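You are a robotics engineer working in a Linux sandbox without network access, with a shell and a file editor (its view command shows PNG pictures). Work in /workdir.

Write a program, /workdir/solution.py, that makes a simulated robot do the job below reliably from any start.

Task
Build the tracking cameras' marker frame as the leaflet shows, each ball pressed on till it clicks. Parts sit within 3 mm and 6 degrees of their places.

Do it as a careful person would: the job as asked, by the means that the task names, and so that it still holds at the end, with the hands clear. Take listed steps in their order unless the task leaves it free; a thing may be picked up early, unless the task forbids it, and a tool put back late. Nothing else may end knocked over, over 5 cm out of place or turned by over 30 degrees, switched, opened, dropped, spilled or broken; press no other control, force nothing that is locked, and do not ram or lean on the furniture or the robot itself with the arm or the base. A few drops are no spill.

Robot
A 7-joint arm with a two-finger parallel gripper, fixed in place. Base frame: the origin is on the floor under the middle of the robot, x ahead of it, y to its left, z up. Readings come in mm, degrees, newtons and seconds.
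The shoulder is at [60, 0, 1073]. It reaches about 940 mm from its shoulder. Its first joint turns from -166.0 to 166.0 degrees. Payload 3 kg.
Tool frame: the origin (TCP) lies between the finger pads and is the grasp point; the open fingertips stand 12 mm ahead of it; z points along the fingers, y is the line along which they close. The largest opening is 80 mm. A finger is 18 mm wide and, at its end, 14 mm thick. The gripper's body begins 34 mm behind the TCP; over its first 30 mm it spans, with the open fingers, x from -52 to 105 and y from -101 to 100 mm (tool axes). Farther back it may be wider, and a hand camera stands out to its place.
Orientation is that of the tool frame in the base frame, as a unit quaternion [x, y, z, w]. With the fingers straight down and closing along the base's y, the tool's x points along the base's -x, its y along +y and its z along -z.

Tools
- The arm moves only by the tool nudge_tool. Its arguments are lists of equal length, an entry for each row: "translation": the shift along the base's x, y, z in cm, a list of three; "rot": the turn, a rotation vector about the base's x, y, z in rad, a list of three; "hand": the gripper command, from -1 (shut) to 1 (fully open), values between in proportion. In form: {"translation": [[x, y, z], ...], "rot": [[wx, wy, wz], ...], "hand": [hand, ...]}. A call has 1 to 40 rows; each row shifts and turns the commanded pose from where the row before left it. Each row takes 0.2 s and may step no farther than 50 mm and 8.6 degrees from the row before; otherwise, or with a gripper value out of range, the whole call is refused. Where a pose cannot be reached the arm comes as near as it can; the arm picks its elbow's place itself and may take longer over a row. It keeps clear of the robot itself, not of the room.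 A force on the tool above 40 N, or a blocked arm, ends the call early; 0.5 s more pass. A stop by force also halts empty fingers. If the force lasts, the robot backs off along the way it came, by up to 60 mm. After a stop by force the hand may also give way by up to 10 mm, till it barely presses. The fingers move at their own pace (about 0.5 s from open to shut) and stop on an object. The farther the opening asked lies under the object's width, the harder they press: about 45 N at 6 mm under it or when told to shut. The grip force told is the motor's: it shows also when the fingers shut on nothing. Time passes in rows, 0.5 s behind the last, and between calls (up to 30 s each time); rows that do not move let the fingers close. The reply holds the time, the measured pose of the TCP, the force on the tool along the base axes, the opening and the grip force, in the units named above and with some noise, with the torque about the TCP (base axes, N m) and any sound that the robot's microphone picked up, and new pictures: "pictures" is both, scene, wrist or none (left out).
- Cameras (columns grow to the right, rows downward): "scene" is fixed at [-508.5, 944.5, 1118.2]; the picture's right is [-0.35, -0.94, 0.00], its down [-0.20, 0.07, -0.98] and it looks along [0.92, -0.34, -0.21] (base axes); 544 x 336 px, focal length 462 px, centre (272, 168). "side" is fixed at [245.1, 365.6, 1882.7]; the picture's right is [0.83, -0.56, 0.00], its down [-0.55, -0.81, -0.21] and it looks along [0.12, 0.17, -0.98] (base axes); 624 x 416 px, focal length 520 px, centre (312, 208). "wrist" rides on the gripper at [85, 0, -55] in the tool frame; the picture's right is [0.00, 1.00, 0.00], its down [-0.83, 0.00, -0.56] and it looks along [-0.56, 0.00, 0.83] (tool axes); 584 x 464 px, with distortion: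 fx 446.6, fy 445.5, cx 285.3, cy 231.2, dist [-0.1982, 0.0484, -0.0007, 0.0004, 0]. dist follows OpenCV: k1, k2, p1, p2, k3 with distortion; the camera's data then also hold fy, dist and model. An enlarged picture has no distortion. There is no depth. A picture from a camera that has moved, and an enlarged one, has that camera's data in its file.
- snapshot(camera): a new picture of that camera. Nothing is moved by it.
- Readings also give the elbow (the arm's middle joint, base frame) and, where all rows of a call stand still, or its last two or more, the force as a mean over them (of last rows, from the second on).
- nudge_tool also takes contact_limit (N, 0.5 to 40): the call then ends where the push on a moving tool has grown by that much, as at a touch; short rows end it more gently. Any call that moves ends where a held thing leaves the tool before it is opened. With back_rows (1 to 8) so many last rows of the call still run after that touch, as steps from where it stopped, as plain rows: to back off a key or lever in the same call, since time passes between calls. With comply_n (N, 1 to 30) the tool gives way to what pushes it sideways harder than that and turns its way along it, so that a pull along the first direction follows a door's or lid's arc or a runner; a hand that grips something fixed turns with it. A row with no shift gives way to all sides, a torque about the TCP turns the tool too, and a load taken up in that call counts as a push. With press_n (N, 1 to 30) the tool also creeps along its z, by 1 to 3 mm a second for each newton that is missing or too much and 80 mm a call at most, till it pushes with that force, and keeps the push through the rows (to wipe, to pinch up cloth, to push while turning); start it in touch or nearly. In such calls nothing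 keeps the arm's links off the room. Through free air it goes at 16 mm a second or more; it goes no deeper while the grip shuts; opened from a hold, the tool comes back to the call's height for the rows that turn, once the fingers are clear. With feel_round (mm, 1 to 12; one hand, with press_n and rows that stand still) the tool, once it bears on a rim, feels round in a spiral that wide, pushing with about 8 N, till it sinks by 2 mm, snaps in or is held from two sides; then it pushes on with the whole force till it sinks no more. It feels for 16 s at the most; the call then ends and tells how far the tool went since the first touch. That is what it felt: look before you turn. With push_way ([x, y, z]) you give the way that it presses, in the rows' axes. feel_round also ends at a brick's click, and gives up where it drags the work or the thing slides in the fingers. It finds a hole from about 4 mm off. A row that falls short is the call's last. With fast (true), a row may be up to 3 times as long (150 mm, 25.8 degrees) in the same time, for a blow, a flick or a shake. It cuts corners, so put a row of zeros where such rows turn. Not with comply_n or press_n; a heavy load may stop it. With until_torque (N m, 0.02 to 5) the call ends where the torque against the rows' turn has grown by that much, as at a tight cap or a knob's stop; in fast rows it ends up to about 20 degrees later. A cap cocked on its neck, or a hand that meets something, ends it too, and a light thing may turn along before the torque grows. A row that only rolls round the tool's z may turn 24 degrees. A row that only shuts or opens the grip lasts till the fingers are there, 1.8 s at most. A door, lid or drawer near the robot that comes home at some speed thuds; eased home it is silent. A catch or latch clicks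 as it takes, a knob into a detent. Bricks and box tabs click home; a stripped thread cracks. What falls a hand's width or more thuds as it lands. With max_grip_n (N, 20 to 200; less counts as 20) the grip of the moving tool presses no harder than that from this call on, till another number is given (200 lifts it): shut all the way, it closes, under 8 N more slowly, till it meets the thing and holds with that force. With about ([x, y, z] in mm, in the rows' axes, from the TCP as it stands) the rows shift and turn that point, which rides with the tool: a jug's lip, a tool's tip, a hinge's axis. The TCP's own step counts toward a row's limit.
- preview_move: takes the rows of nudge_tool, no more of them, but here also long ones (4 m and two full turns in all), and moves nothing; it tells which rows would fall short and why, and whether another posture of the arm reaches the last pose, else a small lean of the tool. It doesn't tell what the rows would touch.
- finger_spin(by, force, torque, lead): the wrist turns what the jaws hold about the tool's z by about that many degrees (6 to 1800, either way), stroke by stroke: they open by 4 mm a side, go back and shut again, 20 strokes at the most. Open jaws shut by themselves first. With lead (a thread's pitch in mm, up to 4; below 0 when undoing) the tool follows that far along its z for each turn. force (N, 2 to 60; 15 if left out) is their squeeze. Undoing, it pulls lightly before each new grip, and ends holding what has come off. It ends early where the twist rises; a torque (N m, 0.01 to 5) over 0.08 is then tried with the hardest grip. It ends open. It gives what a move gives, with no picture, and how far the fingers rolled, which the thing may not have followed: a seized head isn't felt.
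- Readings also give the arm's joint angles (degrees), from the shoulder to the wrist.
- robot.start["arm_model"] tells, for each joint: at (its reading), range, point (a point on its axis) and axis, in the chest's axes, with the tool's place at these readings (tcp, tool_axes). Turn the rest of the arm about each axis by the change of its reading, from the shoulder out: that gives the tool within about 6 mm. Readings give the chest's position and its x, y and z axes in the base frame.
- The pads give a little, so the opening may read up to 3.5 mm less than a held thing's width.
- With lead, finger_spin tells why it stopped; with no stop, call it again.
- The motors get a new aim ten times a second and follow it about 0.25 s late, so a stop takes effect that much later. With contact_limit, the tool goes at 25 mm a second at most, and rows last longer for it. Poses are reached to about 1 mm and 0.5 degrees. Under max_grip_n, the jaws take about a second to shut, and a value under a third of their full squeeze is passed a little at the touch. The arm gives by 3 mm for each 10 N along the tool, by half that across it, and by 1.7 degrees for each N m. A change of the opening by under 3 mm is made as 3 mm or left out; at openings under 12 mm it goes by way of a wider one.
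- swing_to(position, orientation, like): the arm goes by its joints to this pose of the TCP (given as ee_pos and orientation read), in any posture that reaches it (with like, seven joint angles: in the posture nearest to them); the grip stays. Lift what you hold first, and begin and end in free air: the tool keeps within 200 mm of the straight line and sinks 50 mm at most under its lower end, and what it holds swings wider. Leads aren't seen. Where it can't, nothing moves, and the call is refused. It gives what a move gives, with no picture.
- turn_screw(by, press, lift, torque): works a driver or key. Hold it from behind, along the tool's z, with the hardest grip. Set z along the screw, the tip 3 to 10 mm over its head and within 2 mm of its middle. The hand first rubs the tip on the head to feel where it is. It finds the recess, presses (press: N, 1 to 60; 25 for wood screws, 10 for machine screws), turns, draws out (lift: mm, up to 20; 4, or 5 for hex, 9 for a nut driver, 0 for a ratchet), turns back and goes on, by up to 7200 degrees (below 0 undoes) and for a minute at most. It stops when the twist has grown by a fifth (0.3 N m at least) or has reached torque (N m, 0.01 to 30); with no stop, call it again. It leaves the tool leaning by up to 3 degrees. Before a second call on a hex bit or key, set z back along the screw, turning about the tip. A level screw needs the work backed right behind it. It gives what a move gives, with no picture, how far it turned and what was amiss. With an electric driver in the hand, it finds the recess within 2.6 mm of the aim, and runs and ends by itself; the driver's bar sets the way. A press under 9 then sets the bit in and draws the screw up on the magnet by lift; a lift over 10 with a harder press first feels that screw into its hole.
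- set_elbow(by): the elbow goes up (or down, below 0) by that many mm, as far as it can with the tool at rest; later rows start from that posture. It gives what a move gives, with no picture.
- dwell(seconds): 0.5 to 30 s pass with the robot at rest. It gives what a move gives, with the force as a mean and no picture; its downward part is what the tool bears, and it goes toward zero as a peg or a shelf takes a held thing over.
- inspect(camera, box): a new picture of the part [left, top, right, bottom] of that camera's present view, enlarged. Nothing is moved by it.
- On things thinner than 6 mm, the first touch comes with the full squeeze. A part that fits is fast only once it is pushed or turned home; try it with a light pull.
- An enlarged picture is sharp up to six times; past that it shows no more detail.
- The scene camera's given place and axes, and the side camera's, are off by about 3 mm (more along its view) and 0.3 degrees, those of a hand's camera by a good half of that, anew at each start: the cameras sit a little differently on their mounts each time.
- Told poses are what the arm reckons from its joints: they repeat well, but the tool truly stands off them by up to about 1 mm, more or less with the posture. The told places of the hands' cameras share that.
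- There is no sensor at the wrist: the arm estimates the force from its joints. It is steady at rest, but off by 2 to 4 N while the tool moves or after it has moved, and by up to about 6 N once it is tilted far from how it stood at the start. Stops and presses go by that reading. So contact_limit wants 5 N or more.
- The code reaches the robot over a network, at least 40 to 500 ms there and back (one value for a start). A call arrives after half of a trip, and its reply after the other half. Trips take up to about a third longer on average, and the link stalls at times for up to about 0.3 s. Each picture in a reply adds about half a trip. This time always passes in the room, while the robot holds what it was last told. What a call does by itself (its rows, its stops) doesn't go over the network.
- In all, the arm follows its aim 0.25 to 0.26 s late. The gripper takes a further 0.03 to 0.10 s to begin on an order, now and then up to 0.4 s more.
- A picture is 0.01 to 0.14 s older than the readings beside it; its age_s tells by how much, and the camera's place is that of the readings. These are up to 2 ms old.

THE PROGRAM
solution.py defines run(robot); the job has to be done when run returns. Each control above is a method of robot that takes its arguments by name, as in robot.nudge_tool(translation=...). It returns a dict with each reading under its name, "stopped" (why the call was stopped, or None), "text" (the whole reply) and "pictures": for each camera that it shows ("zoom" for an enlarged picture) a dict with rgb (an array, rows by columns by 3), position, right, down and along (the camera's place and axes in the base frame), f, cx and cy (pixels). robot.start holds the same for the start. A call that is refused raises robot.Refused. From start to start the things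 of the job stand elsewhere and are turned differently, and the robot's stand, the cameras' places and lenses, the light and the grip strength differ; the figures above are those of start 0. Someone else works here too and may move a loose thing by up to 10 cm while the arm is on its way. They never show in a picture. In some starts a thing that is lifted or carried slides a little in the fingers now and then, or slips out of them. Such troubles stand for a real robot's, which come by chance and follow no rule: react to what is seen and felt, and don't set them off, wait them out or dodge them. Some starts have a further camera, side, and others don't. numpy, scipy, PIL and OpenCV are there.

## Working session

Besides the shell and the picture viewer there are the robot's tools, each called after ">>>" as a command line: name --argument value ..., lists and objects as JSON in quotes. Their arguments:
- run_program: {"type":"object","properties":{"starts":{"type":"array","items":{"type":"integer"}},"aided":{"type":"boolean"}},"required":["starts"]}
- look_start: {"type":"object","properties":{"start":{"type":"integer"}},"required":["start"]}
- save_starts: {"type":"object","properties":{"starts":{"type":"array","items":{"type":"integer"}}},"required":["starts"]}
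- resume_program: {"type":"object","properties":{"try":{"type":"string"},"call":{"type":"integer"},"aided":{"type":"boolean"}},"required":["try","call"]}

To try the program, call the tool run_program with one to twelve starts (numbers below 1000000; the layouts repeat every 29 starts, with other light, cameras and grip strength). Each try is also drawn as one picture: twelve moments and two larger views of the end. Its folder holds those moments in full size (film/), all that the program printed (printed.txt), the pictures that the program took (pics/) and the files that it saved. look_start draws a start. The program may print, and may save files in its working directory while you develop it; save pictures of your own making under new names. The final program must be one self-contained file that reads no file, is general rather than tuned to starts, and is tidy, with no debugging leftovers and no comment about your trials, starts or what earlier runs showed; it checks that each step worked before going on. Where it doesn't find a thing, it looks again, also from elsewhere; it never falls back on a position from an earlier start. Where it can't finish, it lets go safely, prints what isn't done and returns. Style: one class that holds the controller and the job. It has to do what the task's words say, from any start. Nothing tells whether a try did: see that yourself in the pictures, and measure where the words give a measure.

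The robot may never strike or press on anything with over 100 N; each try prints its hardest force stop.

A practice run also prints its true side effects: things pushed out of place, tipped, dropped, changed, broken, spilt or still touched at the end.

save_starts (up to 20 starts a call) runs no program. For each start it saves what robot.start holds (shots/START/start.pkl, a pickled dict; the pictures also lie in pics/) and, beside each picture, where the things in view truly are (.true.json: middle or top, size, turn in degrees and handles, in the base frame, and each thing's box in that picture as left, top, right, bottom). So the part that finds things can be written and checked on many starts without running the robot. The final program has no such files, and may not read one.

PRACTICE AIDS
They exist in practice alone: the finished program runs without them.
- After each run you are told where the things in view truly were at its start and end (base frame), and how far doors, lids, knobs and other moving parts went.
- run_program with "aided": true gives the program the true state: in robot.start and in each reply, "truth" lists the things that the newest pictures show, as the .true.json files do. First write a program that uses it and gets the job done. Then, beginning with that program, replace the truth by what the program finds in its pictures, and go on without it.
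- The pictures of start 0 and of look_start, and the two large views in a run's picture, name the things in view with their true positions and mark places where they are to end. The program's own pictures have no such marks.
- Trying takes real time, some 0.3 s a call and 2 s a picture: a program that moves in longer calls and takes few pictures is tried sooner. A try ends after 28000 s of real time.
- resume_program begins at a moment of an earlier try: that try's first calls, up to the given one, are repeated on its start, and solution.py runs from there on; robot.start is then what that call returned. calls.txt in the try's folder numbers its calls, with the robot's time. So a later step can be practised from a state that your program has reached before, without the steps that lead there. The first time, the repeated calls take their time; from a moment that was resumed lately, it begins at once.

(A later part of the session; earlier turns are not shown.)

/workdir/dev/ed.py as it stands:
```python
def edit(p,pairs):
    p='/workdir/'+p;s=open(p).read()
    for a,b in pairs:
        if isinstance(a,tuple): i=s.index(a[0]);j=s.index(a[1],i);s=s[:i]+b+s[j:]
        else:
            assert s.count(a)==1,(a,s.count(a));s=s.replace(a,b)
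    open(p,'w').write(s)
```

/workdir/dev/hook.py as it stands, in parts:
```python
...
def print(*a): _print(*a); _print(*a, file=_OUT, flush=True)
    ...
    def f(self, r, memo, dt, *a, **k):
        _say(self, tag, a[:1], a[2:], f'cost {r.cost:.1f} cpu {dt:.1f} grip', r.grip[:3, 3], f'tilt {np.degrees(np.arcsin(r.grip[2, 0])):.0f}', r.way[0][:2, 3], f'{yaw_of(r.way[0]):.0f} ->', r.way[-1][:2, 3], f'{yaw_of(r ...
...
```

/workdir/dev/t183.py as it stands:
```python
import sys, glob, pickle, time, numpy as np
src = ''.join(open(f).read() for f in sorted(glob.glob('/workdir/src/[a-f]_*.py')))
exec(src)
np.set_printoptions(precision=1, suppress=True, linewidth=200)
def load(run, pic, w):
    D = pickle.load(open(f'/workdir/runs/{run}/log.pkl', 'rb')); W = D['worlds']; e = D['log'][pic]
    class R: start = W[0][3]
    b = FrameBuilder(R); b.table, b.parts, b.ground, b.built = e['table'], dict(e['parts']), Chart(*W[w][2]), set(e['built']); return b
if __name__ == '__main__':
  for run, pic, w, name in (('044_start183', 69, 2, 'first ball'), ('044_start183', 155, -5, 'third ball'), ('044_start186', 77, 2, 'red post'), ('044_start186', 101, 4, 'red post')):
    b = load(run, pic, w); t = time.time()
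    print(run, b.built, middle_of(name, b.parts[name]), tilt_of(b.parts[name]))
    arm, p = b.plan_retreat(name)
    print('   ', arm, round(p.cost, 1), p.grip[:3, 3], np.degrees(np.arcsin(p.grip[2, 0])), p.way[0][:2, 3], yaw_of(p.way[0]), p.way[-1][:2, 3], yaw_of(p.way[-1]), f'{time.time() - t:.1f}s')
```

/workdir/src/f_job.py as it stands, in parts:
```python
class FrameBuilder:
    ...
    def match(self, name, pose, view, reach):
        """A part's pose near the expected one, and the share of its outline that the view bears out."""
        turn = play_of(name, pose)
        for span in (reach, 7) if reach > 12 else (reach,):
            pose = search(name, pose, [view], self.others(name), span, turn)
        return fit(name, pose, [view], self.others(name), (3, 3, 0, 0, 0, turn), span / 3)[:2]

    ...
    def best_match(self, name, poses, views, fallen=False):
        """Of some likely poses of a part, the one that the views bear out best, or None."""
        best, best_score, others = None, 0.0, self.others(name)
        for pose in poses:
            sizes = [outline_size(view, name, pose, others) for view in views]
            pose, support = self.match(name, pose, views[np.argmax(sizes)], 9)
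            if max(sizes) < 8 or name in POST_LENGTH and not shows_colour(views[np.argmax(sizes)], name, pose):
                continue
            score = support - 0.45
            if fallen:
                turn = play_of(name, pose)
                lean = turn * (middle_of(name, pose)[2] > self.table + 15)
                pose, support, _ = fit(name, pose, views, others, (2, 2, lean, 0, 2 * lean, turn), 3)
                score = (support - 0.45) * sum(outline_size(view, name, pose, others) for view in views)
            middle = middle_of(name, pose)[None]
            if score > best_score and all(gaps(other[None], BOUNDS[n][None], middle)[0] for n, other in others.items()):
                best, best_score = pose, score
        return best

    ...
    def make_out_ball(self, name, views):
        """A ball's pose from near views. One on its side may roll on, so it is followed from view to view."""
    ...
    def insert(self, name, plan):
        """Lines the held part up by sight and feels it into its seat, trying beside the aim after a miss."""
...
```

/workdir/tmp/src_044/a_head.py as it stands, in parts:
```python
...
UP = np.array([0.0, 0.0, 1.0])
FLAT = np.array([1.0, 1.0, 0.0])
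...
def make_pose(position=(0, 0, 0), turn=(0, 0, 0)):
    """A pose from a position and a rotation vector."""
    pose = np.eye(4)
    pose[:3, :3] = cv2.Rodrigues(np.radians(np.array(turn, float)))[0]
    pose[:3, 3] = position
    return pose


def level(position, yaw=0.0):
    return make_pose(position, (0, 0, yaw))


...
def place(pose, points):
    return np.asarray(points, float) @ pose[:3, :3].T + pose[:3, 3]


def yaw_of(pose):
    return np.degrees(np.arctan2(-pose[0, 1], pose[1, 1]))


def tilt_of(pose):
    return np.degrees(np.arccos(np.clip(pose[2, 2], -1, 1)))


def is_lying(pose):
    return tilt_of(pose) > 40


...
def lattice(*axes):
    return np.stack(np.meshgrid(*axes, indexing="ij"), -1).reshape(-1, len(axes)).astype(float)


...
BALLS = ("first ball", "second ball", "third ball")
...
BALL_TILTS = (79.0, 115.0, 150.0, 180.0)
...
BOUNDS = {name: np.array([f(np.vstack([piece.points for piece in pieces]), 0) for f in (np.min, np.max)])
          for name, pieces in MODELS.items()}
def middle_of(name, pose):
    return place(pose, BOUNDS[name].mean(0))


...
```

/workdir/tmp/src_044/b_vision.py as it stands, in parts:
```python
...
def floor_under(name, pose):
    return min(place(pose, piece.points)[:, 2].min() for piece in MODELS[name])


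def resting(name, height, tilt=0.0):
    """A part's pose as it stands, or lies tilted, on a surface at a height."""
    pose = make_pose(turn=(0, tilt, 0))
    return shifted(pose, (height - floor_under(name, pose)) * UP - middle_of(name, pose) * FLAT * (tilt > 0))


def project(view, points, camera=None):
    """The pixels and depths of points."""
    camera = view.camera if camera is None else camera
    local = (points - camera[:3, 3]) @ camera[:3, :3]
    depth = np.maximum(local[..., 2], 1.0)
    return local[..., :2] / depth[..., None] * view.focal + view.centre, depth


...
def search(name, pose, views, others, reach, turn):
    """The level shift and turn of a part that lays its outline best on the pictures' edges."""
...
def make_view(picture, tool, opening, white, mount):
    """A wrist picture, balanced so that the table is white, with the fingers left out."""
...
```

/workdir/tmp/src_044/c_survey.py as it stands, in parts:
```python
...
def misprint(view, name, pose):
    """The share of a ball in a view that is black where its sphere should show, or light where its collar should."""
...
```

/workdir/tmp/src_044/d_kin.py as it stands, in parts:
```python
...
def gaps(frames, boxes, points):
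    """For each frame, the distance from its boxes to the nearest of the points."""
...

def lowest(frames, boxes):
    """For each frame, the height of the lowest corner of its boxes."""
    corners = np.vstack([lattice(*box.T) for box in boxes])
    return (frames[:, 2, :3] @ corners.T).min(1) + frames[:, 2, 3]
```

```bash
cd /workdir; cut -c1-220 runs/045_start183/trace.txt | head -70
```

```text
[536 p8] SURVEY cpu 12.8 table 775.4 ll386,893,0 hh749,404,0 bb483,466,0 sb727,384,22 tb766,342,22 fb549,458,0
Setback: the first ball cannot be made out.
[591 p19] SURVEY cpu 11.8 table 775.4 ll394,899,0 hh750,404,0 bb483,465,0 sb728,384,22 tb765,344,22 fb547,459,0
Setback: the first ball cannot be made out.
[643 p30] SURVEY cpu 15.4 table 775.4 ll388,900,0 hh749,404,0 bb483,467,0 sb727,384,22 tb765,344,22 fb550,459,0
Setback: the first ball cannot be made out.
[698 p41] SURVEY cpu 15.4 table 775.4 ll384,889,0 hh750,405,0 bb482,466,0 sb727,384,22 tb765,344,22 fb549,458,0
Setback: the first ball cannot be made out.
[751 p52] SURVEY cpu 11.5 table 775.4 ll380,887,0 hh751,404,0 bb483,465,0 sb728,384,22 tb765,344,22 fb550,460,0
Setback: the first ball cannot be made out.
[802 p63] SURVEY cpu 16.1 table 775.4 ll382,887,0 hh750,405,0 bb482,465,0 sb727,384,22 tb765,344,22 fb549,458,0
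Setback: the first ball cannot be made out.
[858 p74] SURVEY cpu 10.9 table 775.4 ll388,895,0 hh750,404,0 bb483,466,0 sb727,384,22 tb765,344,22 fb548,461,0
[884 p77] EXAM first ball [545.47 460.94 787.27] yaw -42 tilt 79 cpu 4 TRUE ((0, 0, 0),)
[884 p77] PARK ('first ball',) () cost inf cpu 1.3 grip [-4.45  0.   19.36] tilt 52 [534.21 471.13] -42 -> [671.19 423.62] -48
[884 p77] PARK ('first ball',) (79.0,) cost inf cpu 2.5 grip [-5.4   0.   14.46] tilt 57 [534.21 471.13] -42 -> [380.13 616.85] -22
[884 p77] TAKE ('red arm',) () cost 1.3 cpu 0.0 grip [79.2  0.  16. ] tilt 10 [495.17 444.7 ] -59 -> [415.17 484.7 ] -59
[913 p78]    loc red arm 1 d [-1.14 -0.5   0.  ] 0.23 sup 1.00 z 0.00
[920 p79]    loc red arm 1 d [ 1.32 -0.35  0.  ] 0.03 sup 1.00 z 0.00
[923 p79]    width 25.7 F [1.7, 1.2, 0.2] q [ 39  36   1 112 -18  35 -67]
[954 p87] SURVEY cpu 14.7 table 775.4 ll385,889,0 hh751,404,0 bb408,505,0 sb728,384,22 tb765,344,22 fb546,457,0
[985 p90] EXAM first ball [543.8  458.8  787.27] yaw -48 tilt 79 cpu 4 TRUE ((0, 0, 0),)
[985 p90] PARK ('first ball',) () cost 8.5 cpu 0.9 grip [-4.45  0.   19.36] tilt 73 [533.67 470.12] -48 -> [672.41 423.54] 57
[985 p90] PARK ('first ball',) (79.0,) cost 0.2 cpu 1.8 grip [-4.45  0.   19.36] tilt 89 [533.67 470.12] -48 -> [548.02 484.22] -68
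[985 p90] TAKE ('first ball',) () cost 0.2 cpu 0.0 grip [-4.45  0.   19.36] tilt 89 [533.67 470.12] -48 -> [548.02 484.22] -68
[999 p91]    loc first ball 1 d [0.12 0.17 0.62] 0.64 sup 0.64 z 8.94
[1006 p92]    loc first ball 1 d [ 0.04 -3.72  0.22] 1.57 sup 0.95 z 8.94
[1008 p92]    width 22.7 F [0.4, 0.5, 0.1] q [ 43  43   2  98 -18  40 -77]
[1013 p92]    rows True 6 z 38/47 dq [ 2.  0. -2.  0.  2. -0. -1.]
[1014 p93]    grip first ball d [ 3.48 -0.65 -0.25] [-1.11 -9.19  0.09] tcp [-4.78  0.05 21.32] 
[1024 p93]    sink 7.5/12.0 lag 3.3 F [0.6, 0.6, 6.5] drift [-0.1  0.4]
[1029 p93] SET [548.02 484.22 784.32] True
[1042 p96] EXAM first ball [555.59 471.86 787.27] yaw -78 tilt 79 cpu 5 TRUE ((0, 0, 0),)
[1042 p96] PARK ('first ball',) () cost 0.7 cpu 1.3 grip [-4.45  0.   19.36] tilt 52 [552.35 486.7 ] -78 -> [552.35 486.7 ] 132
[1042 p96] PARK ('first ball',) (79.0,) cost 0.1 cpu 2.3 grip [-4.45  0.   19.36] tilt 89 [552.35 486.7 ] -78 -> [549.1  481.54] -78
[1042 p96] TAKE ('first ball',) () cost 0.7 cpu 0.0 grip [-4.45  0.   19.36] tilt 52 [552.35 486.7 ] -78 -> [552.35 486.7 ] 132
[1057 p97]    loc first ball 1 d [0.22 0.32 1.15] -0.05 sup 0.33 z 8.94
[1063 p98]    loc first ball 1 d [ 0.29 -0.76  1.5 ] 0.60 sup 0.77 z 8.94
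[1066 p98]    width 22.9 F [1.2, 0.6, 0.3] q [  35   43    6  102   43   29 -100]
[1075 p98]    rows True 24 z 49/70 dq [ 5.  1. -8. -1.  5.  3. -2.]
[1076 p99]    grip first ball d [-0.82 -1.68 -1.77] [-3.2   1.68  0.  ] tcp [-3.39 -0.26 21.48] LOOSE
[1085 p99]    sink 5.6/12.0 lag 1.3 F [-1.5, -0.1, 4.0] drift [0.6 0.3]
[1089 p99] SET [552.35 486.7  775.38] False
[1089 p99] TAKE ('first ball',) () cost 0.3 cpu 0.0 grip [ 0.   0.  18.5] tilt 10 [552.35 486.7 ] 162 -> [408.08 504.94] -152
[1092 p100]    loc first ball 1 d [1.89 0.72 0.  ] -0.00 sup 0.87 z 0.00
[1098 p101]    loc first ball 1 d [-0.05 -0.21  0.  ] 0.00 sup 1.00 z 0.00
[1100 p101]    width 23.0 F [0.3, -0.2, 0.3] q [42 48  1 87 11 50 53]
[1109 p101]    rows True 17 z 62/176 dq [-9.  0. 10. -0. -4.  0.  3.]
[1110 p102]    grip first ball d [-0.47 -0.58  0.  ] [-0.8   0.01  0.  ] tcp [ 1.    0.45 19.42] 
[1110 p102]    loc blue post 1 d [-0.36  0.01  0.  ] 0.00 sup 1.00 z 4.00
[1112 p103]    grip first ball d [-0.01 -0.04  0.  ] [-0.1  0.  -0. ] tcp [ 1.    0.46 19.42] 
[1112 p103]    loc blue post 1 d [-0.23 -0.07  0.  ] -0.00 sup 0.99 z 4.00
[1115 p104]    grip first ball d [-0.   -0.01  0.  ] [-0.02  0.    0.  ] tcp [ 1.    0.46 19.42] 
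[1115 p104]    loc blue post 1 d [0.17 0.06 0.  ] 0.00 sup 1.00 z 4.00
[1134 p104]    sink 6.9/6.0 lag 0.3 F [0.0, -1.8, 0.5] drift [-0.1  0. ] from [-0.09 -0.48 -0.1 ] [-0.28  0.06 -0.03]
[1140 p104]    home True over -0.3 [-0.2, -2.6, 13.8] snap
[1145 p105]    loc first ball 1 d [-0.35  0.04  0.  ] 0.00 sup 0.94 z 115.00
[1145 p105] TAKE ('second ball',) () cost 0.6 cpu 0.0 grip [ 0.   0.  18.5] tilt 10 [727.92 384.18] -48 -> [528.69 568.43] -62
[1149 p106]    loc second ball 1 d [ 0.16 -0.73  0.  ] -0.00 sup 1.00 z 22.00
[1155 p107]    loc second ball 1 d [0.15 0.21 0.  ] -0.00 sup 0.97 z 22.00
[1158 p107]    width 23.0 F [0.0, 1.1, -0.7] q [ 31  59   1  66 -14  55 -93]
[1168 p107]    rows True 23 z 38/146 dq [-2.  0.  3. -0. -2.  0.  1.]
[1168 p108]    grip second ball d [-0.13 -0.91 -0.01] [-0.7   0.01  0.  ] tcp [ 0.69  0.11 18.33] 
[1168 p108]    loc green post 1 d [-0.96 -5.84  0.  ] 0.00 sup 0.97 z 4.00
[1171 p109]    grip second ball d [-0.02 -0.08 -0.  ] [0.42 0.01 0.  ] tcp [ 0.71  0.32 18.33] 
[1171 p109]    loc green post 1 d [-0.01  0.08  0.  ] -0.00 sup 0.97 z 4.00
[1174 p110]    grip second ball d [ 0.01  0.04 -0.  ] [0.36 0.01 0.  ] tcp [ 0.7   0.39 18.33] 
[1174 p110]    loc green post 1 d [-0.01  0.26  0.  ] 0.00 sup 1.00 z 4.00
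[1192 p110]    sink 6.6/6.0 lag -0.2 F [0.1, 0.6, -0.8] drift [ 0.1 -0.2] from [-0.22 -0.11 -0.01] [0.33 0.22 0.38]
[1200 p110]    home True over -0.4 [-1.5, -1.1, 13.6] snap
```

```bash
cd /workdir; cat src/b_vision.py; sed -n 1,400p src/c_survey.py
```

```text
def level_frame(name, pose):
    return level(middle_of(name, pose), yaw_of(pose))


def floor_under(name, pose):
    return min(place(pose, piece.points)[:, 2].min() for piece in MODELS[name])


def resting(name, height, tilt=0.0):
    """A part's pose as it stands, or lies tilted, on a surface at a height."""
    pose = make_pose(turn=(0, tilt, 0))
    return shifted(pose, (height - floor_under(name, pose)) * UP - middle_of(name, pose) * FLAT * (tilt > 0))


def project(view, points, camera=None):
    """The pixels and depths of points."""
    camera = view.camera if camera is None else camera
    local = (points - camera[:3, 3]) @ camera[:3, :3]
    depth = np.maximum(local[..., 2], 1.0)
    return local[..., :2] / depth[..., None] * view.focal + view.centre, depth


def sample(image, pixels):
    pixels = pixels.astype(np.float32)
    return cv2.remap(image, pixels[..., 0], pixels[..., 1], cv2.INTER_LINEAR)


def entry(piece, pose, eye, points, margin):
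    """How far beyond each point its line of sight enters the piece; inf where it misses."""
    inverse = np.linalg.inv(pose)
    eye, points = place(inverse, eye), place(inverse, points)
    rate = unit(points - eye) @ piece.planes[:, :3].T
    crossing = (margin - piece.planes[:, 3] - points @ piece.planes[:, :3].T) / np.where(rate == 0, 1e-9, rate)
    enter = np.where(rate < 0, crossing, -np.inf).max(1)
    leave = np.where(rate >= 0, crossing, np.inf).min(1)
    return np.where(enter < leave, enter, np.inf)


def outline(view, piece, pose):
    """Evenly spaced points of a piece's silhouette, with their outward normals in the picture."""
    pixels, depth = project(view, place(pose, piece.points))
    if depth.min() < 20:
        return np.zeros((0, 3)), np.zeros((0, 2))
    hull = cv2.convexHull(pixels.astype(np.float32), returnPoints=False).ravel()
    hull = np.append(hull, hull[0])
    sides = np.diff(pixels[hull], axis=0)
    lengths = np.linalg.norm(sides, axis=1) + 1e-9
    ends = np.cumsum(lengths)
    stops = np.arange(0.5, ends[-1], max(2.5, 1.2 * view.focal / depth.mean()))
    side = np.searchsorted(ends, stops)
    back = ((ends[side] - stops) / lengths[side])[:, None]
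    points = piece.points[hull[side]] * back + piece.points[hull[side + 1]] * (1 - back)
    normals = sides[side, ::-1] * [1, -1] / lengths[side, None]
    return points, normals * np.sign(dot(normals, pixels[hull[side]] - pixels.mean(0)))


def contours(view, name, pose, others):
    """The edges of a part that a view should show: (tone, points in the part, normals)."""
    eye = view.camera[:3, 3]
    found = []
    for piece in MODELS[name]:
        tone = piece.tone or ("grey" if is_lying(pose) else None)
        if tone is None or (piece.planes is None and pose[:3, 2] @ unit(eye - pose[:3, 3]) < 0.3):
            continue
        points, normals = outline(view, piece, pose)
        if not len(points):
            continue
        spots = place(pose, points)
        keep = sample(view.valid, project(view, spots)[0][None])[0] > 0.99
        if not keep.any():
            continue
        for other, other_pose in {**others, name: pose}.items():
            if np.linalg.norm(middle_of(other, other_pose) - spots.mean(0)) > 260:
                continue
            for cover in MODELS[other]:
                if cover.planes is None or cover is piece or (other == name and piece.planes is None):
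                    continue
                beyond = entry(cover, other_pose, eye, spots, 0.8)
                keep &= np.isinf(beyond) if cover.tone == tone != "dark" else beyond > -3
        if keep.any():
            found.append((tone, points[keep], normals[keep]))
    return found


def outline_size(view, name, pose, others):
    return sum(len(points) for _, points, _ in contours(view, name, pose, others))


def contrast(tone, step):
    """How well a colour step from outside to inside suits a tone; any step suits grey."""
    return 0.7 * np.linalg.norm(step, axis=-1) if tone == "grey" else step @ np.array(TONES[tone])


def find_edges(view, tone, spots, normals, reach):
    """The strongest fall of a tone along each normal: its offset in pixels and its height."""
    pixels, depth = project(view, spots)
    span = int(np.clip(reach * view.focal / depth.mean(), 2.5, 40) * 2)
    steps = np.arange(-span - 3, span + 4) / 2
    lines = pixels[:, None] + steps[None, :, None] * normals[:, None]
    across = normals[:, None, ::-1] * [1, -1]
    profile = sum(sample(view.image, lines + k * across) for k in (-1.5, 0, 1.5)) / 3
    fall = contrast(tone, profile[:, :-4] - profile[:, 4:])
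    best = np.argmax(fall[:, 1:-1], axis=1) + 1
    before, peak, after = (fall[np.arange(len(fall)), best + k] for k in (-1, 0, 1))
    fine = np.clip((after - before) / (2 * np.maximum(2 * peak - before - after, 1e-6)), -0.5, 0.5)
    return steps[best + 2] + fine / 2, np.where(peak >= np.maximum(before, after), peak, 0.0)


def search(name, pose, views, others, reach, turn):
    """The level shift and turn of a part that lays its outline best on the pictures' edges."""
    step = reach / 7
    moves = lattice(np.arange(-7, 8) * step, np.arange(-7, 8) * step, np.linspace(-turn, turn, 7 if turn else 1))
    middle = middle_of(name, pose)
    score = -1e-3 * np.linalg.norm(moves, axis=1)
    for view in views:
        scale = view.focal / project(view, middle)[1]
        blur = max(0.6 * step * scale, 0.7)
        image = cv2.GaussianBlur(view.image, (0, 0), blur)
        for tone, points, normals in contours(view, name, pose, others):
            spots = place(pose, points)
            swing = np.cross(UP, spots - middle) * np.radians(moves[:, 2])[:, None, None]
            pixels = project(view, spots + swing + (moves * FLAT)[:, None])[0]
            fall = contrast(tone, sample(image, pixels - blur * normals) - sample(image, pixels + blur * normals))
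            score += (np.tanh(fall / 0.12) * sample(view.valid, pixels)).sum(1)
    move = moves[np.argmax(score)]
    return level(middle + move * FLAT, move[2]) @ shifted(pose, -middle)


def fit(name, pose, views, others, slack, reach=2.0, pivot=None, camera_slack=(0,) * 6):
    """Fits a part's outline to the edges in the views.

    slack tells how far the pose may be off along and about the axes of the pivot (if none is
    given, level ones in the part's middle), camera_slack the same for the camera's mount. Gives
    the pose, the share of the outline that the pictures bear out, and the mount's correction.
    """
    spread = np.array([*slack, *camera_slack], float)
    free = np.flatnonzero(spread)
    pivot = level_frame(name, pose) if pivot is None else pivot
    on_pivot = np.linalg.inv(pivot) @ pose

    def state(x):
        x = x * spread
        return pivot @ make_pose(x[:3], x[3:6]) @ on_pivot, make_pose(x[6:9], x[9:])

    def misses(x):
        part, mount = state(x)
        return np.concatenate([(dot(project(view, place(part, points), view.camera @ mount)[0], normals)[:, 0]
                                - seen) * size for view, points, normals, seen, size in matches])

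    x = np.zeros(12)
    for span in (reach, 0.6 * reach, 1.0, 0.7):
        part, mount = state(x)
        matches, heights, grain = [], [], []
        for view in views:
            moved = view._replace(camera=view.camera @ mount)
            for tone, points, normals in contours(moved, name, part, others):
                pixels, depth = project(moved, place(part, points))
                offset, height = find_edges(moved, tone, place(part, points), normals, span)
                matches.append((view, points, normals, dot(pixels, normals)[:, 0] + offset, depth / view.focal))
                heights.append(height)
                grain.append(np.maximum(0.5 * depth / view.focal, 0.15))
        if sum(map(len, heights)) < 8:
            return pose, 0.0, np.eye(4)
        heights, grain = np.concatenate(heights), np.concatenate(grain)
        trust = np.clip((heights - 0.02) / 0.06, 0, 1)
        for width in np.array([1.0, 0.5, 0.3, 0.2, 0.2]) * span:
            miss = misses(x)
            weight = trust / (1 + (miss / np.maximum(width, grain)) ** 2) ** 2 / (2 * grain) ** 2
            slopes = np.stack([(misses(x + 1e-3 * np.eye(12)[k]) - miss) / 1e-3 for k in free], 1)
            x[free] -= np.linalg.solve(slopes.T * weight @ slopes + np.eye(len(free)),
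                                       slopes.T @ (weight * miss) + x[free])
    part, mount = state(x)
    return part, float(np.mean((np.abs(misses(x)) < 2.5 * grain) & (heights > 0.03))), mount


def undistorted(picture):
    """A picture as a pinhole camera would take it: image, valid pixels, focal length, centre."""
    image = picture["rgb"].astype(np.float32)
    valid = np.zeros(image.shape[:2], np.float32)
    valid[3:-3, 3:-3] = 1
    focal, centre = picture["f"], np.array([picture["cx"], picture["cy"]])
    if "dist" in picture:
        lens = np.array([[focal, 0, centre[0]], [0, picture["fy"], centre[1]], [0, 0, 1]])
        centre = centre + [40, 25]
        pinhole = np.array([[focal, 0, centre[0]], [0, focal, centre[1]], [0, 0, 1]])
        size = (image.shape[1] + 80, image.shape[0] + 50)
        maps = cv2.initUndistortRectifyMap(lens, np.array(picture["dist"], float), None, pinhole, size, cv2.CV_32FC1)
        image = cv2.remap(image, *maps, cv2.INTER_CUBIC, borderMode=cv2.BORDER_REPLICATE)
        valid = cv2.remap(valid, *maps, cv2.INTER_NEAREST)
    return image, valid, focal, centre


def without(view, points, margin):
    """The view with the hull of some points, and a margin round it, left out."""
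    pixels, depth = project(view, points)
    hull = cv2.convexHull(np.clip(pixels, -8000, 8000).astype(np.int32))
    valid = cv2.fillConvexPoly(view.valid.copy(), hull, 0)
    width = int(np.clip(2 * margin * view.focal / np.median(depth), 1, 200))
    return view._replace(valid=cv2.polylines(valid, [hull], True, 0, width))


def camera_pose(picture):
    pose = make_pose(picture["position"])
    axes = np.column_stack([picture["right"], picture["down"], picture["along"]])
    pose[:3, :3] = Rotation.from_matrix(axes).as_matrix()
    return pose


def table_colour(pictures):
    pixels = np.vstack([picture["rgb"][:330:4, ::4].reshape(-1, 3) for picture in pictures]).astype(np.float32)
    return np.median(pixels[pixels.sum(1) >= np.percentile(pixels.sum(1), 70)], 0)


def make_view(picture, tool, opening, white, mount):
    """A wrist picture, balanced so that the table is white, with the fingers left out."""
    image, valid, focal, centre = undistorted(picture)
    view = View(cv2.GaussianBlur(image / white, (0, 0), 0.6), valid, camera_pose(picture) @ mount, focal, centre)
    for side in (1, -1):
        view = without(view, place(tool, (FINGER + [0, opening / 2, 0]) * [1, side, 1]), 2.5)
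    return view


CELL = 3.0
OFF_GROUND = -25.0
CLASSES = ("red", "green", "blue", "wood", "dark")

# Coloured patches of the leaflet's drawing "from above", by their corners.
LEAFLET_PRINT = {"red": ((112, 38), (188, 50)), "green": ((84, 66), (96, 118)), "dark": ((71, 25), (109, 63))}

Chart = namedtuple("Chart", "origin cells")


def classify(image):
    """How red, green, blue, wooden and dark each pixel is, from 0 to 1."""
    red, green, blue = cv2.split(image)
    top = np.maximum(image.max(2), 0.15)
    return np.clip(np.dstack([
        (red - green - 1.2 * np.maximum(green - blue, 0)) / top * 5 - 0.3,
        (green - np.maximum(red, blue)) / top * 7 - 0.3,
        (blue - np.maximum(red, green)) / top * 6 - 0.5,
        np.minimum(red - green, green - blue) / top * 8 - 0.6,
        (0.8 - top) * 4 - 3 * (top - image.min(2)) / top]), 0, 1)


def shows_colour(view, name, pose):
    """Whether a view shows a post's own colour where the post is thought to be."""
    points = np.outer(np.linspace(SPIGOT, POST_LENGTH[name] - STUD, 9), UP) + ring(7, 0)[::6, None]
    pixels = project(view, place(pose, points))[0]
    return classify(sample(view.image, pixels))[..., CLASSES.index(name.split()[0])].mean() > 0.15


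def overhangs(view, name, pose):
    """Whether a view shows an arm's colour beyond one of its supposed ends, as when it has moved lengthwise."""
    pixels = project(view, place(pose, lattice((-7, ARM_LENGTH[name] + 7), (-5, 0, 5), (0, THICKNESS))))[0][None]
    colour = classify(sample(view.image, pixels))[..., CLASSES.index(name.split()[0])] * sample(view.valid, pixels)
    return colour.reshape(2, 3, 2).mean(1).min(1).max() > 0.3


def right_way_round(views, name, pose):
    """An arm's pose, turned end for end if the views show its dark hole where the dovetail should be."""
    spots = place(pose, np.linspace((HOLE_FROM_END, 0, THICKNESS), (ARM_LENGTH[name] - HOLE_FROM_END, 0, THICKNESS), 7))
    evidence = 0.0
    for view in views:
        pixels = project(view, spots)[0][None]
        light, seen = sample(view.image, pixels)[0].max(1), sample(view.valid, pixels)[0] > 0.99
        if seen.sum() > 2:
            shade = seen * np.maximum(1 - light / np.median(light[seen]), 0)
            evidence += shade[-1] - shade[0]
    return pose if evidence > -0.3 else pose @ level((ARM_LENGTH[name], 0, 0), 180)


def from_above(view, image, origin, shape, height, cell=CELL):
    """An image laid out on a level grid, and where the view holds it."""
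    x, y = np.meshgrid(*(origin[k] + cell * np.arange(shape[1 - k], dtype=np.float32) for k in (0, 1)))
    pixels = project(view, np.dstack([x, y, np.full_like(x, height)]))[0]
    return sample(image, pixels), sample(view.valid, pixels) > 0.99


def covered_area(views, height, cell=CELL):
    """Origin and shape of a grid that holds what the views look at."""
    spots = []
    for view in views:
        eye, along = view.camera[:3, 3], view.camera[:3, 2]
        distance = (height - eye[2]) / along[2]
        spots += [(eye + along * distance)[:2] + side * 0.62 * distance for side in (-1, 1)]
    origin = np.min(spots, 0)
    return origin, tuple(((np.max(spots, 0) - origin) / cell).astype(int)[::-1])


def find_table_height(views):
    """The height at which the coloured parts fall together in neighbouring views."""
    colours = [classify(view.image)[..., :4].sum(2) for view in views]
    details = [cv2.GaussianBlur(c, (0, 0), 2.5) - cv2.GaussianBlur(c, (0, 0), 8) for c in colours]
    heights = np.arange(560.0, 980.0, 6.0)
    agreement = np.zeros(len(heights))
    for k in range(len(views) - 1):
        area = covered_area(views[k:k + 1], heights.mean(), 6.0)
        for n, height in enumerate(heights):
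            (a, seen_a), (b, seen_b) = (from_above(views[i], details[i], *area, height, 6.0) for i in (k, k + 1))
            agreement[n] += (a * b)[seen_a & seen_b].sum()
    best = int(np.clip(np.argmax(agreement), 1, len(heights) - 2))
    curve = np.polyfit(heights[best - 1:best + 2], agreement[best - 1:best + 2], 2)
    return -curve[1] / (2 * curve[0]) - THICKNESS


def triangulate(views):
    """Points of print and texture that neighbouring views share."""
    sift, matcher = cv2.SIFT_create(contrastThreshold=0.025), cv2.BFMatcher()
    features = [sift.detectAndCompute(np.clip(view.image.mean(2) * 190, 0, 255).astype(np.uint8),
                                      view.valid.astype(np.uint8)) for view in views]
    found = [np.zeros((0, 3))]
    for k in range(len(views) - 1):
        (keys_a, codes_a), (keys_b, codes_b) = features[k:k + 2]
        if min(len(keys_a), len(keys_b)) < 2:
            continue
        pairs = np.array([[keys_a[m.queryIdx].pt, keys_b[m.trainIdx].pt] for m, second in
                          matcher.knnMatch(codes_a, codes_b, k=2) if m.distance < 0.85 * second.distance])
        if not len(pairs):
            continue
        eyes = [view.camera[:3, 3] for view in views[k:k + 2]]
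        rays = [unit(np.column_stack([(pairs[:, i] - view.centre) / view.focal, np.ones(len(pairs))]))
                @ view.camera[:3, :3].T for i, view in enumerate(views[k:k + 2])]
        normal = np.cross(*rays)
        lengths = dot(np.cross(eyes[1] - eyes[0], rays[1]), normal) / dot(normal, normal)
        meet = (np.abs(unit(normal) @ (eyes[1] - eyes[0])) < 3.0) & (lengths[:, 0] > 150)
        found.append((eyes[0] + rays[0] * lengths)[meet])
    return np.vstack(found)


def find_leaflet(views, table):
    """The leaflet's pose, from the leaning plane that most raised points lie in, or None."""
    points = triangulate(views)
    points = points[(points[:, 2] > table + 32) & (points[:, 2] < table + 290)]
    if len(points) < 15:
        return None
    a, b, c = points[np.random.default_rng(0).integers(len(points), size=(3, 1500))]
    normals = unit(np.cross(b - a, c - a) + 1e-6)
    near = np.abs(normals @ points.T - dot(normals, a)) < 6
    near[(np.abs(normals[:, 2]) > 0.7) | (np.abs(normals[:, 2]) < 0.3)] = False
    points = points[near[np.argmax(near.sum(1))]]
    if len(points) < 15:
        return None
    apart = np.linalg.norm(points[:, None] - points, axis=2)
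    points = points[(apart < 45).sum(1) >= min(4, (apart < 45).sum(1).max())]
    middle = points.mean(0)
    normal = np.linalg.svd(points - middle, full_matrices=False)[2][2]
    normal *= np.sign(normal[2])
    along = unit(np.cross(UP, normal))
    rise = np.cross(normal, along)
    foot = middle + rise * (table - middle[2]) / rise[2]
    pose = make_pose(foot)
    pose[:3, :3] = np.column_stack([along, rise, normal])
    shifts = lattice(np.arange(-300, 300, 3), np.arange(-20, 21, 4), [0])
    score = 0
    for tone, corners in LEAFLET_PRINT.items():
        spots = place(pose, shifts[:, None] + lattice(*np.linspace(*corners, 6).T, [0]))
        pixels = [project(view, spots)[0] for view in views]
        seen = np.array([sample(view.valid, p) for view, p in zip(views, pixels)])
        shown = np.array([sample(classify(view.image), p)[..., CLASSES.index(tone)] for view, p in zip(views, pixels)])
        score = score + ((seen * shown).sum(0) / (seen.sum(0) + 0.1)).mean(1) / len(LEAFLET_PRINT)
    return shifted(pose, along * shifts[np.argmax(score), 0]) if score.max() > 0.5 else None


def stamp(mask, origin, points, value=1):
    """Fills the ground plan of some points into a grid."""
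    hull = cv2.convexHull(((points[:, :2] - origin) / CELL * 8).astype(np.int32))
    return cv2.fillConvexPoly(mask, hull, value, shift=3)


def grown(mask, distance):
    return cv2.distanceTransform((mask == 0).astype(np.uint8), cv2.DIST_L2, 5) * CELL <= distance


def peaks(scores, origin, least, count):
    """The places and cells of the highest peaks of a grid."""
    for _ in range(count):
        row, column = np.unravel_index(np.argmax(scores), scores.shape)
        if scores[row, column] > least:
            yield np.array([*(origin + CELL * np.array([column, row])), 0]), (row, column)
        cv2.circle(scores, (int(column), int(row)), int(24 / CELL), -9.0, -1)


def guesses(name, rest, views, classes):
    """Likely poses of a part that lies as in the pose rest, from its colours seen from above."""
    pieces = [piece for piece in MODELS[name] if piece.tone in CLASSES]
    tones = {piece.tone for piece in pieces}
    body = place(rest, pieces[0].points)
    standing = np.ptp(body[:, 2]) > 30
    height = body[:, 2].mean() if standing else body[:, 2].max()
    origin, shape = covered_area(views, height)
    layers = [from_above(view, image, origin, shape, height) for view, image in zip(views, classes)]
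    mosaic = sum(image * seen[..., None] for image, seen in layers) / (sum(seen for _, seen in layers)[..., None] + 0.1)
    mosaic = mosaic.astype(np.float32)
    middle = middle_of(name, rest) * FLAT
    half = int(np.linalg.norm((corners_of(name, rest) - middle)[:, :2], axis=1).max() / CELL) + 7
    best, best_yaw = np.full(shape, -9.0), np.zeros(shape)
    for yaw in np.arange(0, 1 if standing else 360 if len(tones) > 1 else 180, 7.5):
        pose = level((0, 0, 0), yaw) @ shifted(rest, -middle)
        score = np.zeros(shape)
        for tone in tones:
            inside = np.zeros((2 * half + 1,) * 2, np.uint8)
            for piece in pieces:
                if piece.tone == tone:
                    stamp(inside, -half * CELL, place(pose, piece.points))
            around = grown(inside, 16) & ~grown(inside, 5)
            kernel = inside / inside.sum() - around / around.sum()
            score += cv2.filter2D(mosaic[..., CLASSES.index(tone)], -1, kernel) / len(tones)
        best_yaw[score > best] = yaw
        best = np.maximum(best, score)
    return [level(spot, best_yaw[cell] + flip) @ shifted(rest, -middle)
            for spot, cell in peaks(best, origin, 0.15, 3) for flip in ((0,) if standing else (0, 180))]


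def roundness(views, origin, shape, height, step=0.1):
    """How well each cell of a level grid stands out by a step of light from a ring of a ball's size round it."""
    score, count = np.zeros((2, *shape))
    for view in views:
        light = cv2.GaussianBlur(view.image.min(2), (0, 0), 1.0)
        falls = np.tanh([(from_above(view, light, origin + 4 * way, shape, height)[0]
                          - from_above(view, light, origin + 12.5 * way, shape, height)[0]) / step
                         for way in heading(np.arange(0, 360, 30))[:, :2]])
        seen = from_above(view, light, origin, shape, height)[1]
        score, count = score + seen * (falls.mean(0) - falls.std(0) / 2), count + seen
    return score / (count + 0.2)


def find_ball(views, table, ground, others):
    """A ball that lies anywhere on the table or on a flat part, as it would stand there, or None."""
    for other in filter(is_round, others):
        views = [without(view, corners_of(other, others[other]), 1) for view in views]
    origin, shape = covered_area(views, table)
    raised = np.zeros(shape, np.uint8)
    for other in {"holder", "block", *ARM_LENGTH} & others.keys():
        stamp(raised, origin, corners_of(other, others[other]))
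    on_part, on_table = (roundness(views, origin, shape, table + 15 + rise) for rise in (HOLDER_HEIGHT, 0))
    collar_up = roundness(views, origin, shape, table + 25, -0.4)
    score = np.where(raised, on_part, np.maximum(on_table, collar_up))
    for spot, cell in peaks(score, origin, 0.62, 4):
        if raised[cell] or ground is None or lookup(ground, spot) > -20:
            return make_pose(spot + (table + HOLDER_HEIGHT * raised[cell]) * UP)
    return None


def misprint(view, name, pose):
    """The share of a ball in a view that is black where its sphere should show, or light where its collar should."""
    points = place(pose, lattice(range(-12, 13, 2), range(-12, 13, 2), range(1, 31, 2)))
    depths = np.array([entry(piece, pose, view.camera[:3, 3], points, -0.8) for piece in MODELS[name]])
    pixels = project(view, points)[0][None]
    seen = np.isfinite(depths.min(0)) & (sample(view.valid, pixels)[0] > 0.99)
    light, collar = sample(view.image, pixels)[0].max(1)[seen], depths.argmin(0)[seen] == 1
    return np.mean((light < 0.5 * np.percentile(light, 60)) != collar) if len(light) else 1.0


def leanings(name, pose):
    """A long part as it lies flat, and as it would with either end or both on another part."""
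    frame, pitch = level_frame(name, pose), np.degrees(np.arctan(1.3 * THICKNESS / np.ptp(BOUNDS[name], axis=0).max()))
    return [frame @ make_pose(rise * THICKNESS * UP, (0, side * pitch, 0)) @ np.linalg.inv(frame) @ pose
            for rise, side in ((0, 0), (0.6, 1), (0.6, -1), (1, 0))]


def find_ground(views, table, parts):
    """The bare table and what loose parts cover of it, as a chart of the distance to its border."""
    origin, shape = covered_area(views, table)
    roughness = np.full(shape, np.inf)
    for view in views:
        smooth = np.log(cv2.GaussianBlur(view.image, (0, 0), 1.2) + 0.1)
        slope = np.hypot(*(cv2.Sobel(smooth, -1, k, 1 - k) / 8 for k in (0, 1))).max(2)
        slope, seen = from_above(view, cv2.dilate(slope, np.ones((5, 5))), origin, shape, table)
        roughness = np.minimum(roughness, np.where(seen, slope, np.inf))
    taken, fixed = np.zeros((2, *shape), np.uint8)
    for name, pose in parts.items():
        stamp(fixed if name in ("holder", "leaflet") else taken, origin, corners_of(name, pose))
    labels = cv2.connectedComponents((~grown(roughness > 0.022, 8)).astype(np.uint8))[1]
    votes = np.bincount(labels[grown(taken, 70)], minlength=2)
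    ground = grown(labels == np.argmax(votes[1:]) + 1, 9)
    hidden = ~grown(~grown(ground | grown(taken, 4), 35), 35) & grown(taken, 45)
    free = (ground | hidden) & (fixed == 0)
    inside, outside = (cv2.distanceTransform(side.astype(np.uint8), cv2.DIST_L2, 5) * CELL for side in (free, ~free))
    return Chart(origin, np.maximum(inside - outside, OFF_GROUND))


def lookup(chart, points):
    index = np.rint((points[..., :2] - chart.origin) / CELL).astype(int)
    inside = ((index >= 0) & (index < chart.cells.shape[::-1])).all(-1)
    return np.where(inside, chart.cells[index[..., 1] * inside, index[..., 0] * inside], OFF_GROUND)
```

```bash
cd /workdir; ls runs/045_start183/pics | head -12; cat dev/att.py | head -30; cat > dev/t183b.py <<'E'
import sys; sys.path.insert(0, '/workdir/dev')
from t183 import *
import t183
from PIL import Image
def view_of(run, k):
    e = LOG[run]['log'][k]; f = sorted(glob.glob(f'/workdir/runs/{run}/pics/*wrist.png'))
    off = len(f) - len(LOG[run]['log'])
    return make_view(dict(e['picture'], rgb=np.array(Image.open(f[k + off]).convert('RGB'))), e['tool'], e['width'], e['white'], e['mount'])
LOG = {r: pickle.load(open(f'/workdir/runs/{r}/log.pkl', 'rb')) for r in ('045_start183',)}
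run = '045_start183'; tiles = []
for k in (8, 19, 30, 41, 74):
    b = load(run, k, 0); name = 'first ball'; row = []
    views = [view_of(run, k + i) for i in range(3)]
    for v in views:
        p = project(v, np.array([545.5, 461, 787]))[0].astype(int)
        row.append(cv2.resize(cv2.getRectSubPix(np.clip(v.image * 200, 0, 255).astype(np.uint8), (140, 140), tuple(map(float, p))), (280, 280), interpolation=cv2.INTER_CUBIC))
    tiles.append(np.vstack(row))
    self = b
    known, others = self.parts[name], self.others(name)
    spot = middle_of(name, known) * FLAT + floor_under(name, known) * UP
    standing = search(name, search(name, make_pose(spot), views, others, 24, 0), views, others, 6, 0)
    found = [(0.0, standing)] + [(0.0, level(spot, yaw) @ resting(name, 0, tilt)) for tilt, yaw in lattice(BALL_TILTS, range(0, 360, 40))]
    for view, reach in zip(views[-2:], (40, 12)):
        matches = [self.match(name, pose, view, reach if is_lying(pose) else 3) for _, pose in found]
        found = sorted(((score + support - 4 * misprint(view, name, pose), pose) for (score, _), (pose, support) in zip(found, matches)), key=lambda item: -item[0])[:6]
        print(k, [(round(s, 2), middle_of(name, p)[:2], round(yaw_of(p)), round(tilt_of(p)), round(misprint(view, name, p), 2)) for s, p in found[:3]])
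Image.fromarray(np.hstack(tiles)).save('/workdir/tmp/v.png')
E
python dev/t183b.py
```

```text
351_wrist.json
351_wrist.png
355_wrist.json
355_wrist.png
357_wrist.json
357_wrist.png
359_wrist.json
359_wrist.png
362_wrist.json
362_wrist.png
364_wrist.json
364_wrist.png
import re,glob,sys,collections,numpy as np
C=collections.defaultdict(list);big=[]
for f in sorted(sum((glob.glob(f'/workdir/runs/{r}_*/trace.txt') for r in sys.argv[1:]),[])):
    n=None;k=0
    for l in open(f):
        m=re.search(r"TAKE \('([a-z ]+)'",l)
        if m: n=m[1];k=0
        if re.search(r'sink [\d.-]+/6.0',l) and 'from' in l: k+=1
        if 'home True' in l:
            C[n].append(k)
            if k>2: big.append((f.split('/')[-2],n,k))
for n,v in C.items(): print(n,len(v),sorted(collections.Counter(v).items()))
print(big)
8 [(np.float64(0.14), array([541. , 477.4]), 34, 115, np.float64(0.05)), (np.float64(0.14), array([541. , 477.4]), 34, 115, np.float64(0.05)), (np.float64(0.12), array([546.1, 461.5]), -40, 79, np.float64(0.09))]
8 [(np.float64(0.56), array([545.5, 461.3]), -40, 79, np.float64(0.01)), (np.float64(0.53), array([549.4, 459.4]), 0, 0, np.float64(0.0)), (np.float64(-0.34), array([526.3, 462.2]), -129, 115, np.float64(0.2))]
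19 [(np.float64(0.4), array([521.8, 465.2]), -149, 115, np.float64(0.06)), (np.float64(0.21), array([545.7, 457.7]), -4, 79, np.float64(0.05)), (np.float64(0.09), array([546.3, 478.5]), 34, 79, np.float64(0.03))]
19 [(np.float64(0.54), array([545.8, 460.9]), -23, 79, np.float64(0.01)), (np.float64(0.42), array([550.2, 459.3]), 0, 0, np.float64(0.0)), (np.float64(-0.12), array([528.8, 464. ]), -160, 115, np.float64(0.21))]
30 [(np.float64(0.3), array([522.3, 454.2]), -172, 79, np.float64(0.12)), (np.float64(0.24), array([541.1, 477. ]), 33, 115, np.float64(0.05)), (np.float64(0.11), array([546.4, 457.6]), 0, 0, np.float64(0.07))]
30 [(np.float64(0.45), array([521. , 454.9]), -168, 79, np.float64(0.16)), (np.float64(0.43), array([549.8, 459. ]), 0, 0, np.float64(0.0)), (np.float64(0.35), array([543. , 458.3]), -14, 79, np.float64(0.06))]
41 [(np.float64(0.17), array([503.4, 464.5]), 121, 115, np.float64(0.03)), (np.float64(0.1), array([521.9, 454.7]), 179, 79, np.float64(0.12)), (np.float64(0.07), array([545.6, 457.1]), 0, 0, np.float64(0.07))]
41 [(np.float64(0.5), array([549.2, 459.2]), 0, 0, np.float64(0.0)), (np.float64(0.07), array([520.5, 455.4]), -167, 79, np.float64(0.16)), (np.float64(-0.25), array([538.6, 478.7]), 53, 79, np.float64(0.15))]
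74 [(np.float64(0.35), array([522.1, 465.1]), -148, 115, np.float64(0.07)), (np.float64(0.32), array([545.1, 460.1]), -46, 79, np.float64(0.1)), (np.float64(0.13), array([540.9, 476. ]), 28, 115, np.float64(0.05))]
74 [(np.float64(0.81), array([545.5, 460.9]), -42, 79, np.float64(0.01)), (np.float64(0.46), array([549.5, 459.4]), 0, 0, np.float64(0.0)), (np.float64(-0.18), array([528.1, 464.1]), -161, 115, np.float64(0.22))]
```

View /workdir/tmp/v.png

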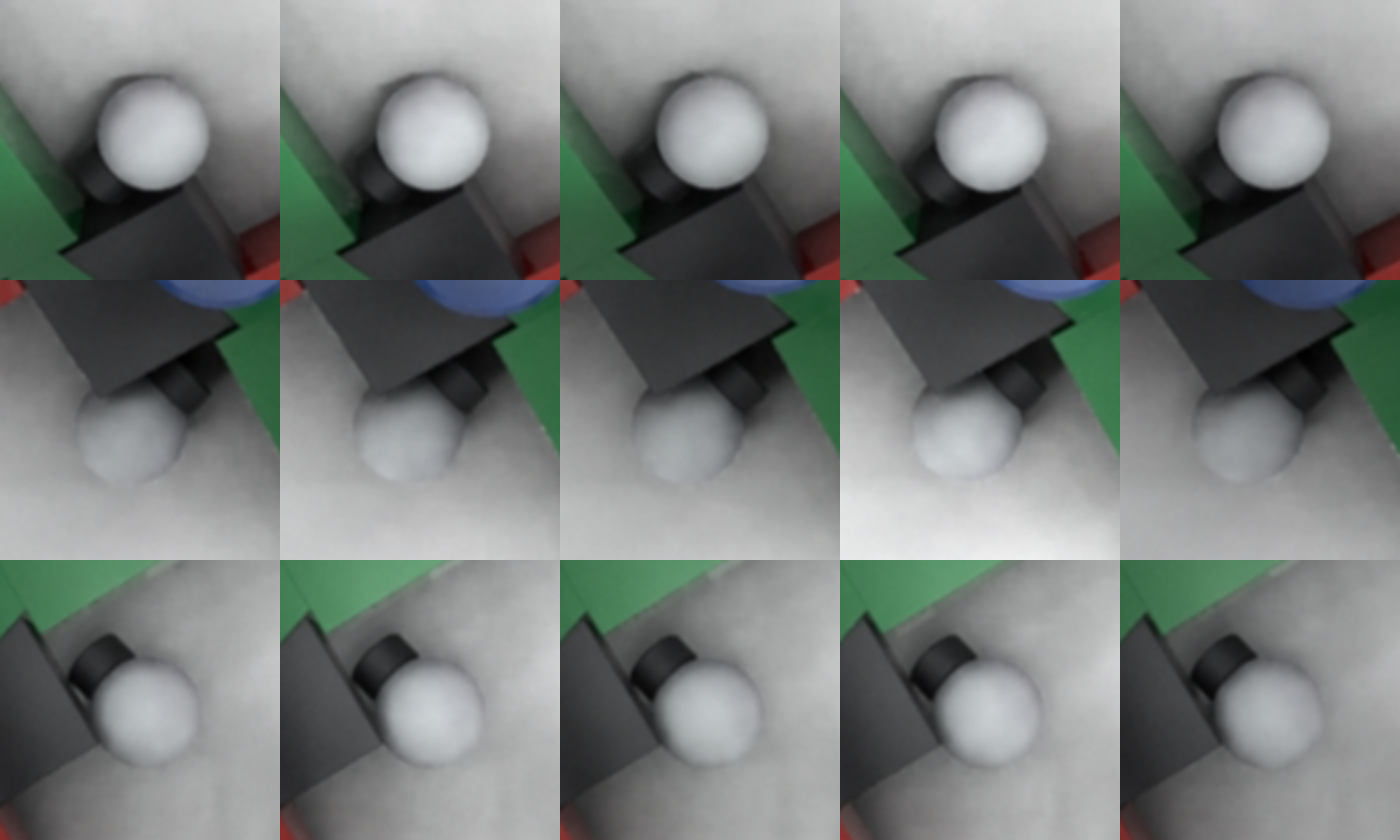

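```bash
cd /workdir; python - <<'E'
import sys
sys.path.insert(0,'dev'); from ed import edit
edit('src/f_job.py',[('''            middle = middle_of(name, pose)[None]
            if score > best_score and all(gaps(other[None], BOUNDS[n][None], middle)[0] for n, other in others.items()):
''','''            if score > best_score and has_room(name, pose, others):
'''),
('''        for view, reach in zip(views[-2:], (40, 12)):
            matches = [self.match(name, pose, view, reach if is_lying(pose) else 3) for _, pose in found]
            found = sorted(((score + support - 4 * misprint(view, name, pose), pose)
                            for (score, _), (pose, support) in zip(found, matches)), key=lambda item: -item[0])[:6]
        return found[0][1] if found[0][0] > 0.7 else None
''','''        for view, reaches in zip(views[-2:], ((8, 40), (12,))):
            matches = [(score, *self.match(name, pose, view, reach))
                       for score, pose in found for reach in (reaches if is_lying(pose) else (3,))]
            found = sorted(((score + support - 4 * misprint(view, name, pose), pose) for score, pose, support in matches
                            if has_room(name, pose, others)), key=lambda item: -item[0])[:10]
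        for score, pose in found:
            in_place = np.linalg.norm((middle_of(name, pose) - spot) * FLAT) < 10
            if score > (0.45 if in_place else 0.7):
                return pose
        return None
''')])
edit('src/d_kin.py',[('''def lowest(frames, boxes):''','''def has_room(name, pose, others):
    """Whether a part's middle lies outside all other things."""
    return all(gaps(place[None], BOUNDS[other][None], middle_of(name, pose)[None])[0] for other, place in others.items())


def lowest(frames, boxes):''')])
edit('src/d_kin.py',[('''    return all(gaps(place[None], BOUNDS[other][None], middle_of(name, pose)[None])[0] for other, place in others.items())
''','''    middle = middle_of(name, pose)[None]
    return all(gaps(frame[None], BOUNDS[other][None], middle)[0] for other, frame in others.items())
''')])
E
cat > dev/tball.py <<'E'
import sys; sys.path.insert(0, '/workdir/dev')
from t183 import *
from PIL import Image
import os
def view_of(run, L, k):
    e = L[k]; f = sorted(glob.glob(f'/workdir/runs/{run}/pics/*wrist.png'), key=lambda p: int(os.path.basename(p).split('_')[0]))
    off = len(f) - len(L)
    return make_view(dict(e['picture'], rgb=np.array(Image.open(f[k + off]).convert('RGB'))), e['tool'], e['width'], e['white'], e['mount'])
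cases = [('045_start183', k + 2, 'first ball', None) for k in (8, 19, 30, 41, 52)]
for f in sorted(glob.glob('/workdir/runs/0[34]*/log.pkl')):
    L = pickle.load(open(f, 'rb'))['log']
    cases += [(f.split('/')[-2], k, n[1], n[2]) for k, e in enumerate(L) for n in e['notes'] if n[0] == 'examine' and n[1] in BALLS]
print(len(cases))
for run, k, name, old in cases[int(sys.argv[1])::2]:
    L = pickle.load(open(f'/workdir/runs/{run}/log.pkl', 'rb'))['log']
    try: b = load(run, k, 0); views = [view_of(run, L, k - i) for i in (2, 1, 0)]
    except Exception as e: print(run, k, 'skip', e); continue
    t = time.time(); p = b.make_out_ball(name, views)
    d = lambda p: None if p is None else (middle_of(name, p), round(yaw_of(p)), round(tilt_of(p)))
    same = p is not None and old is not None and np.abs(p - old)[:3, 3].max() < 2.5 and abs(tilt_of(p) - tilt_of(old)) < 5
    print('same' if same else 'DIFF', run, k, name, *(() if same else (d(p), d(old))), f'{time.time() - t:.0f}s', flush=True)
E
(timeout 570 python dev/tball.py 0 > tmp/b0.txt 2>&1 & timeout 570 python dev/tball.py 1 > tmp/b1.txt 2>&1; wait); grep -c same tmp/b0.txt tmp/b1.txt; grep -hv same tmp/b0.txt tmp/b1.txt | cut -c1-200
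```

```text
tmp/b0.txt:13
tmp/b1.txt:14
32
DIFF 045_start183 10 first ball (array([545. , 460.4, 787.3]), -46, 79) None 8s
DIFF 045_start183 32 first ball (array([545.4, 460.4, 787.3]), -45, 79) None 7s
DIFF 045_start183 54 first ball (array([545.7, 461.4, 787.3]), -41, 79) None 7s
32
DIFF 045_start183 21 first ball (array([544.5, 459.9, 787.3]), -51, 79) None 8s
DIFF 045_start183 43 first ball (array([545.9, 461.2, 787.3]), -40, 79) None 7s
```

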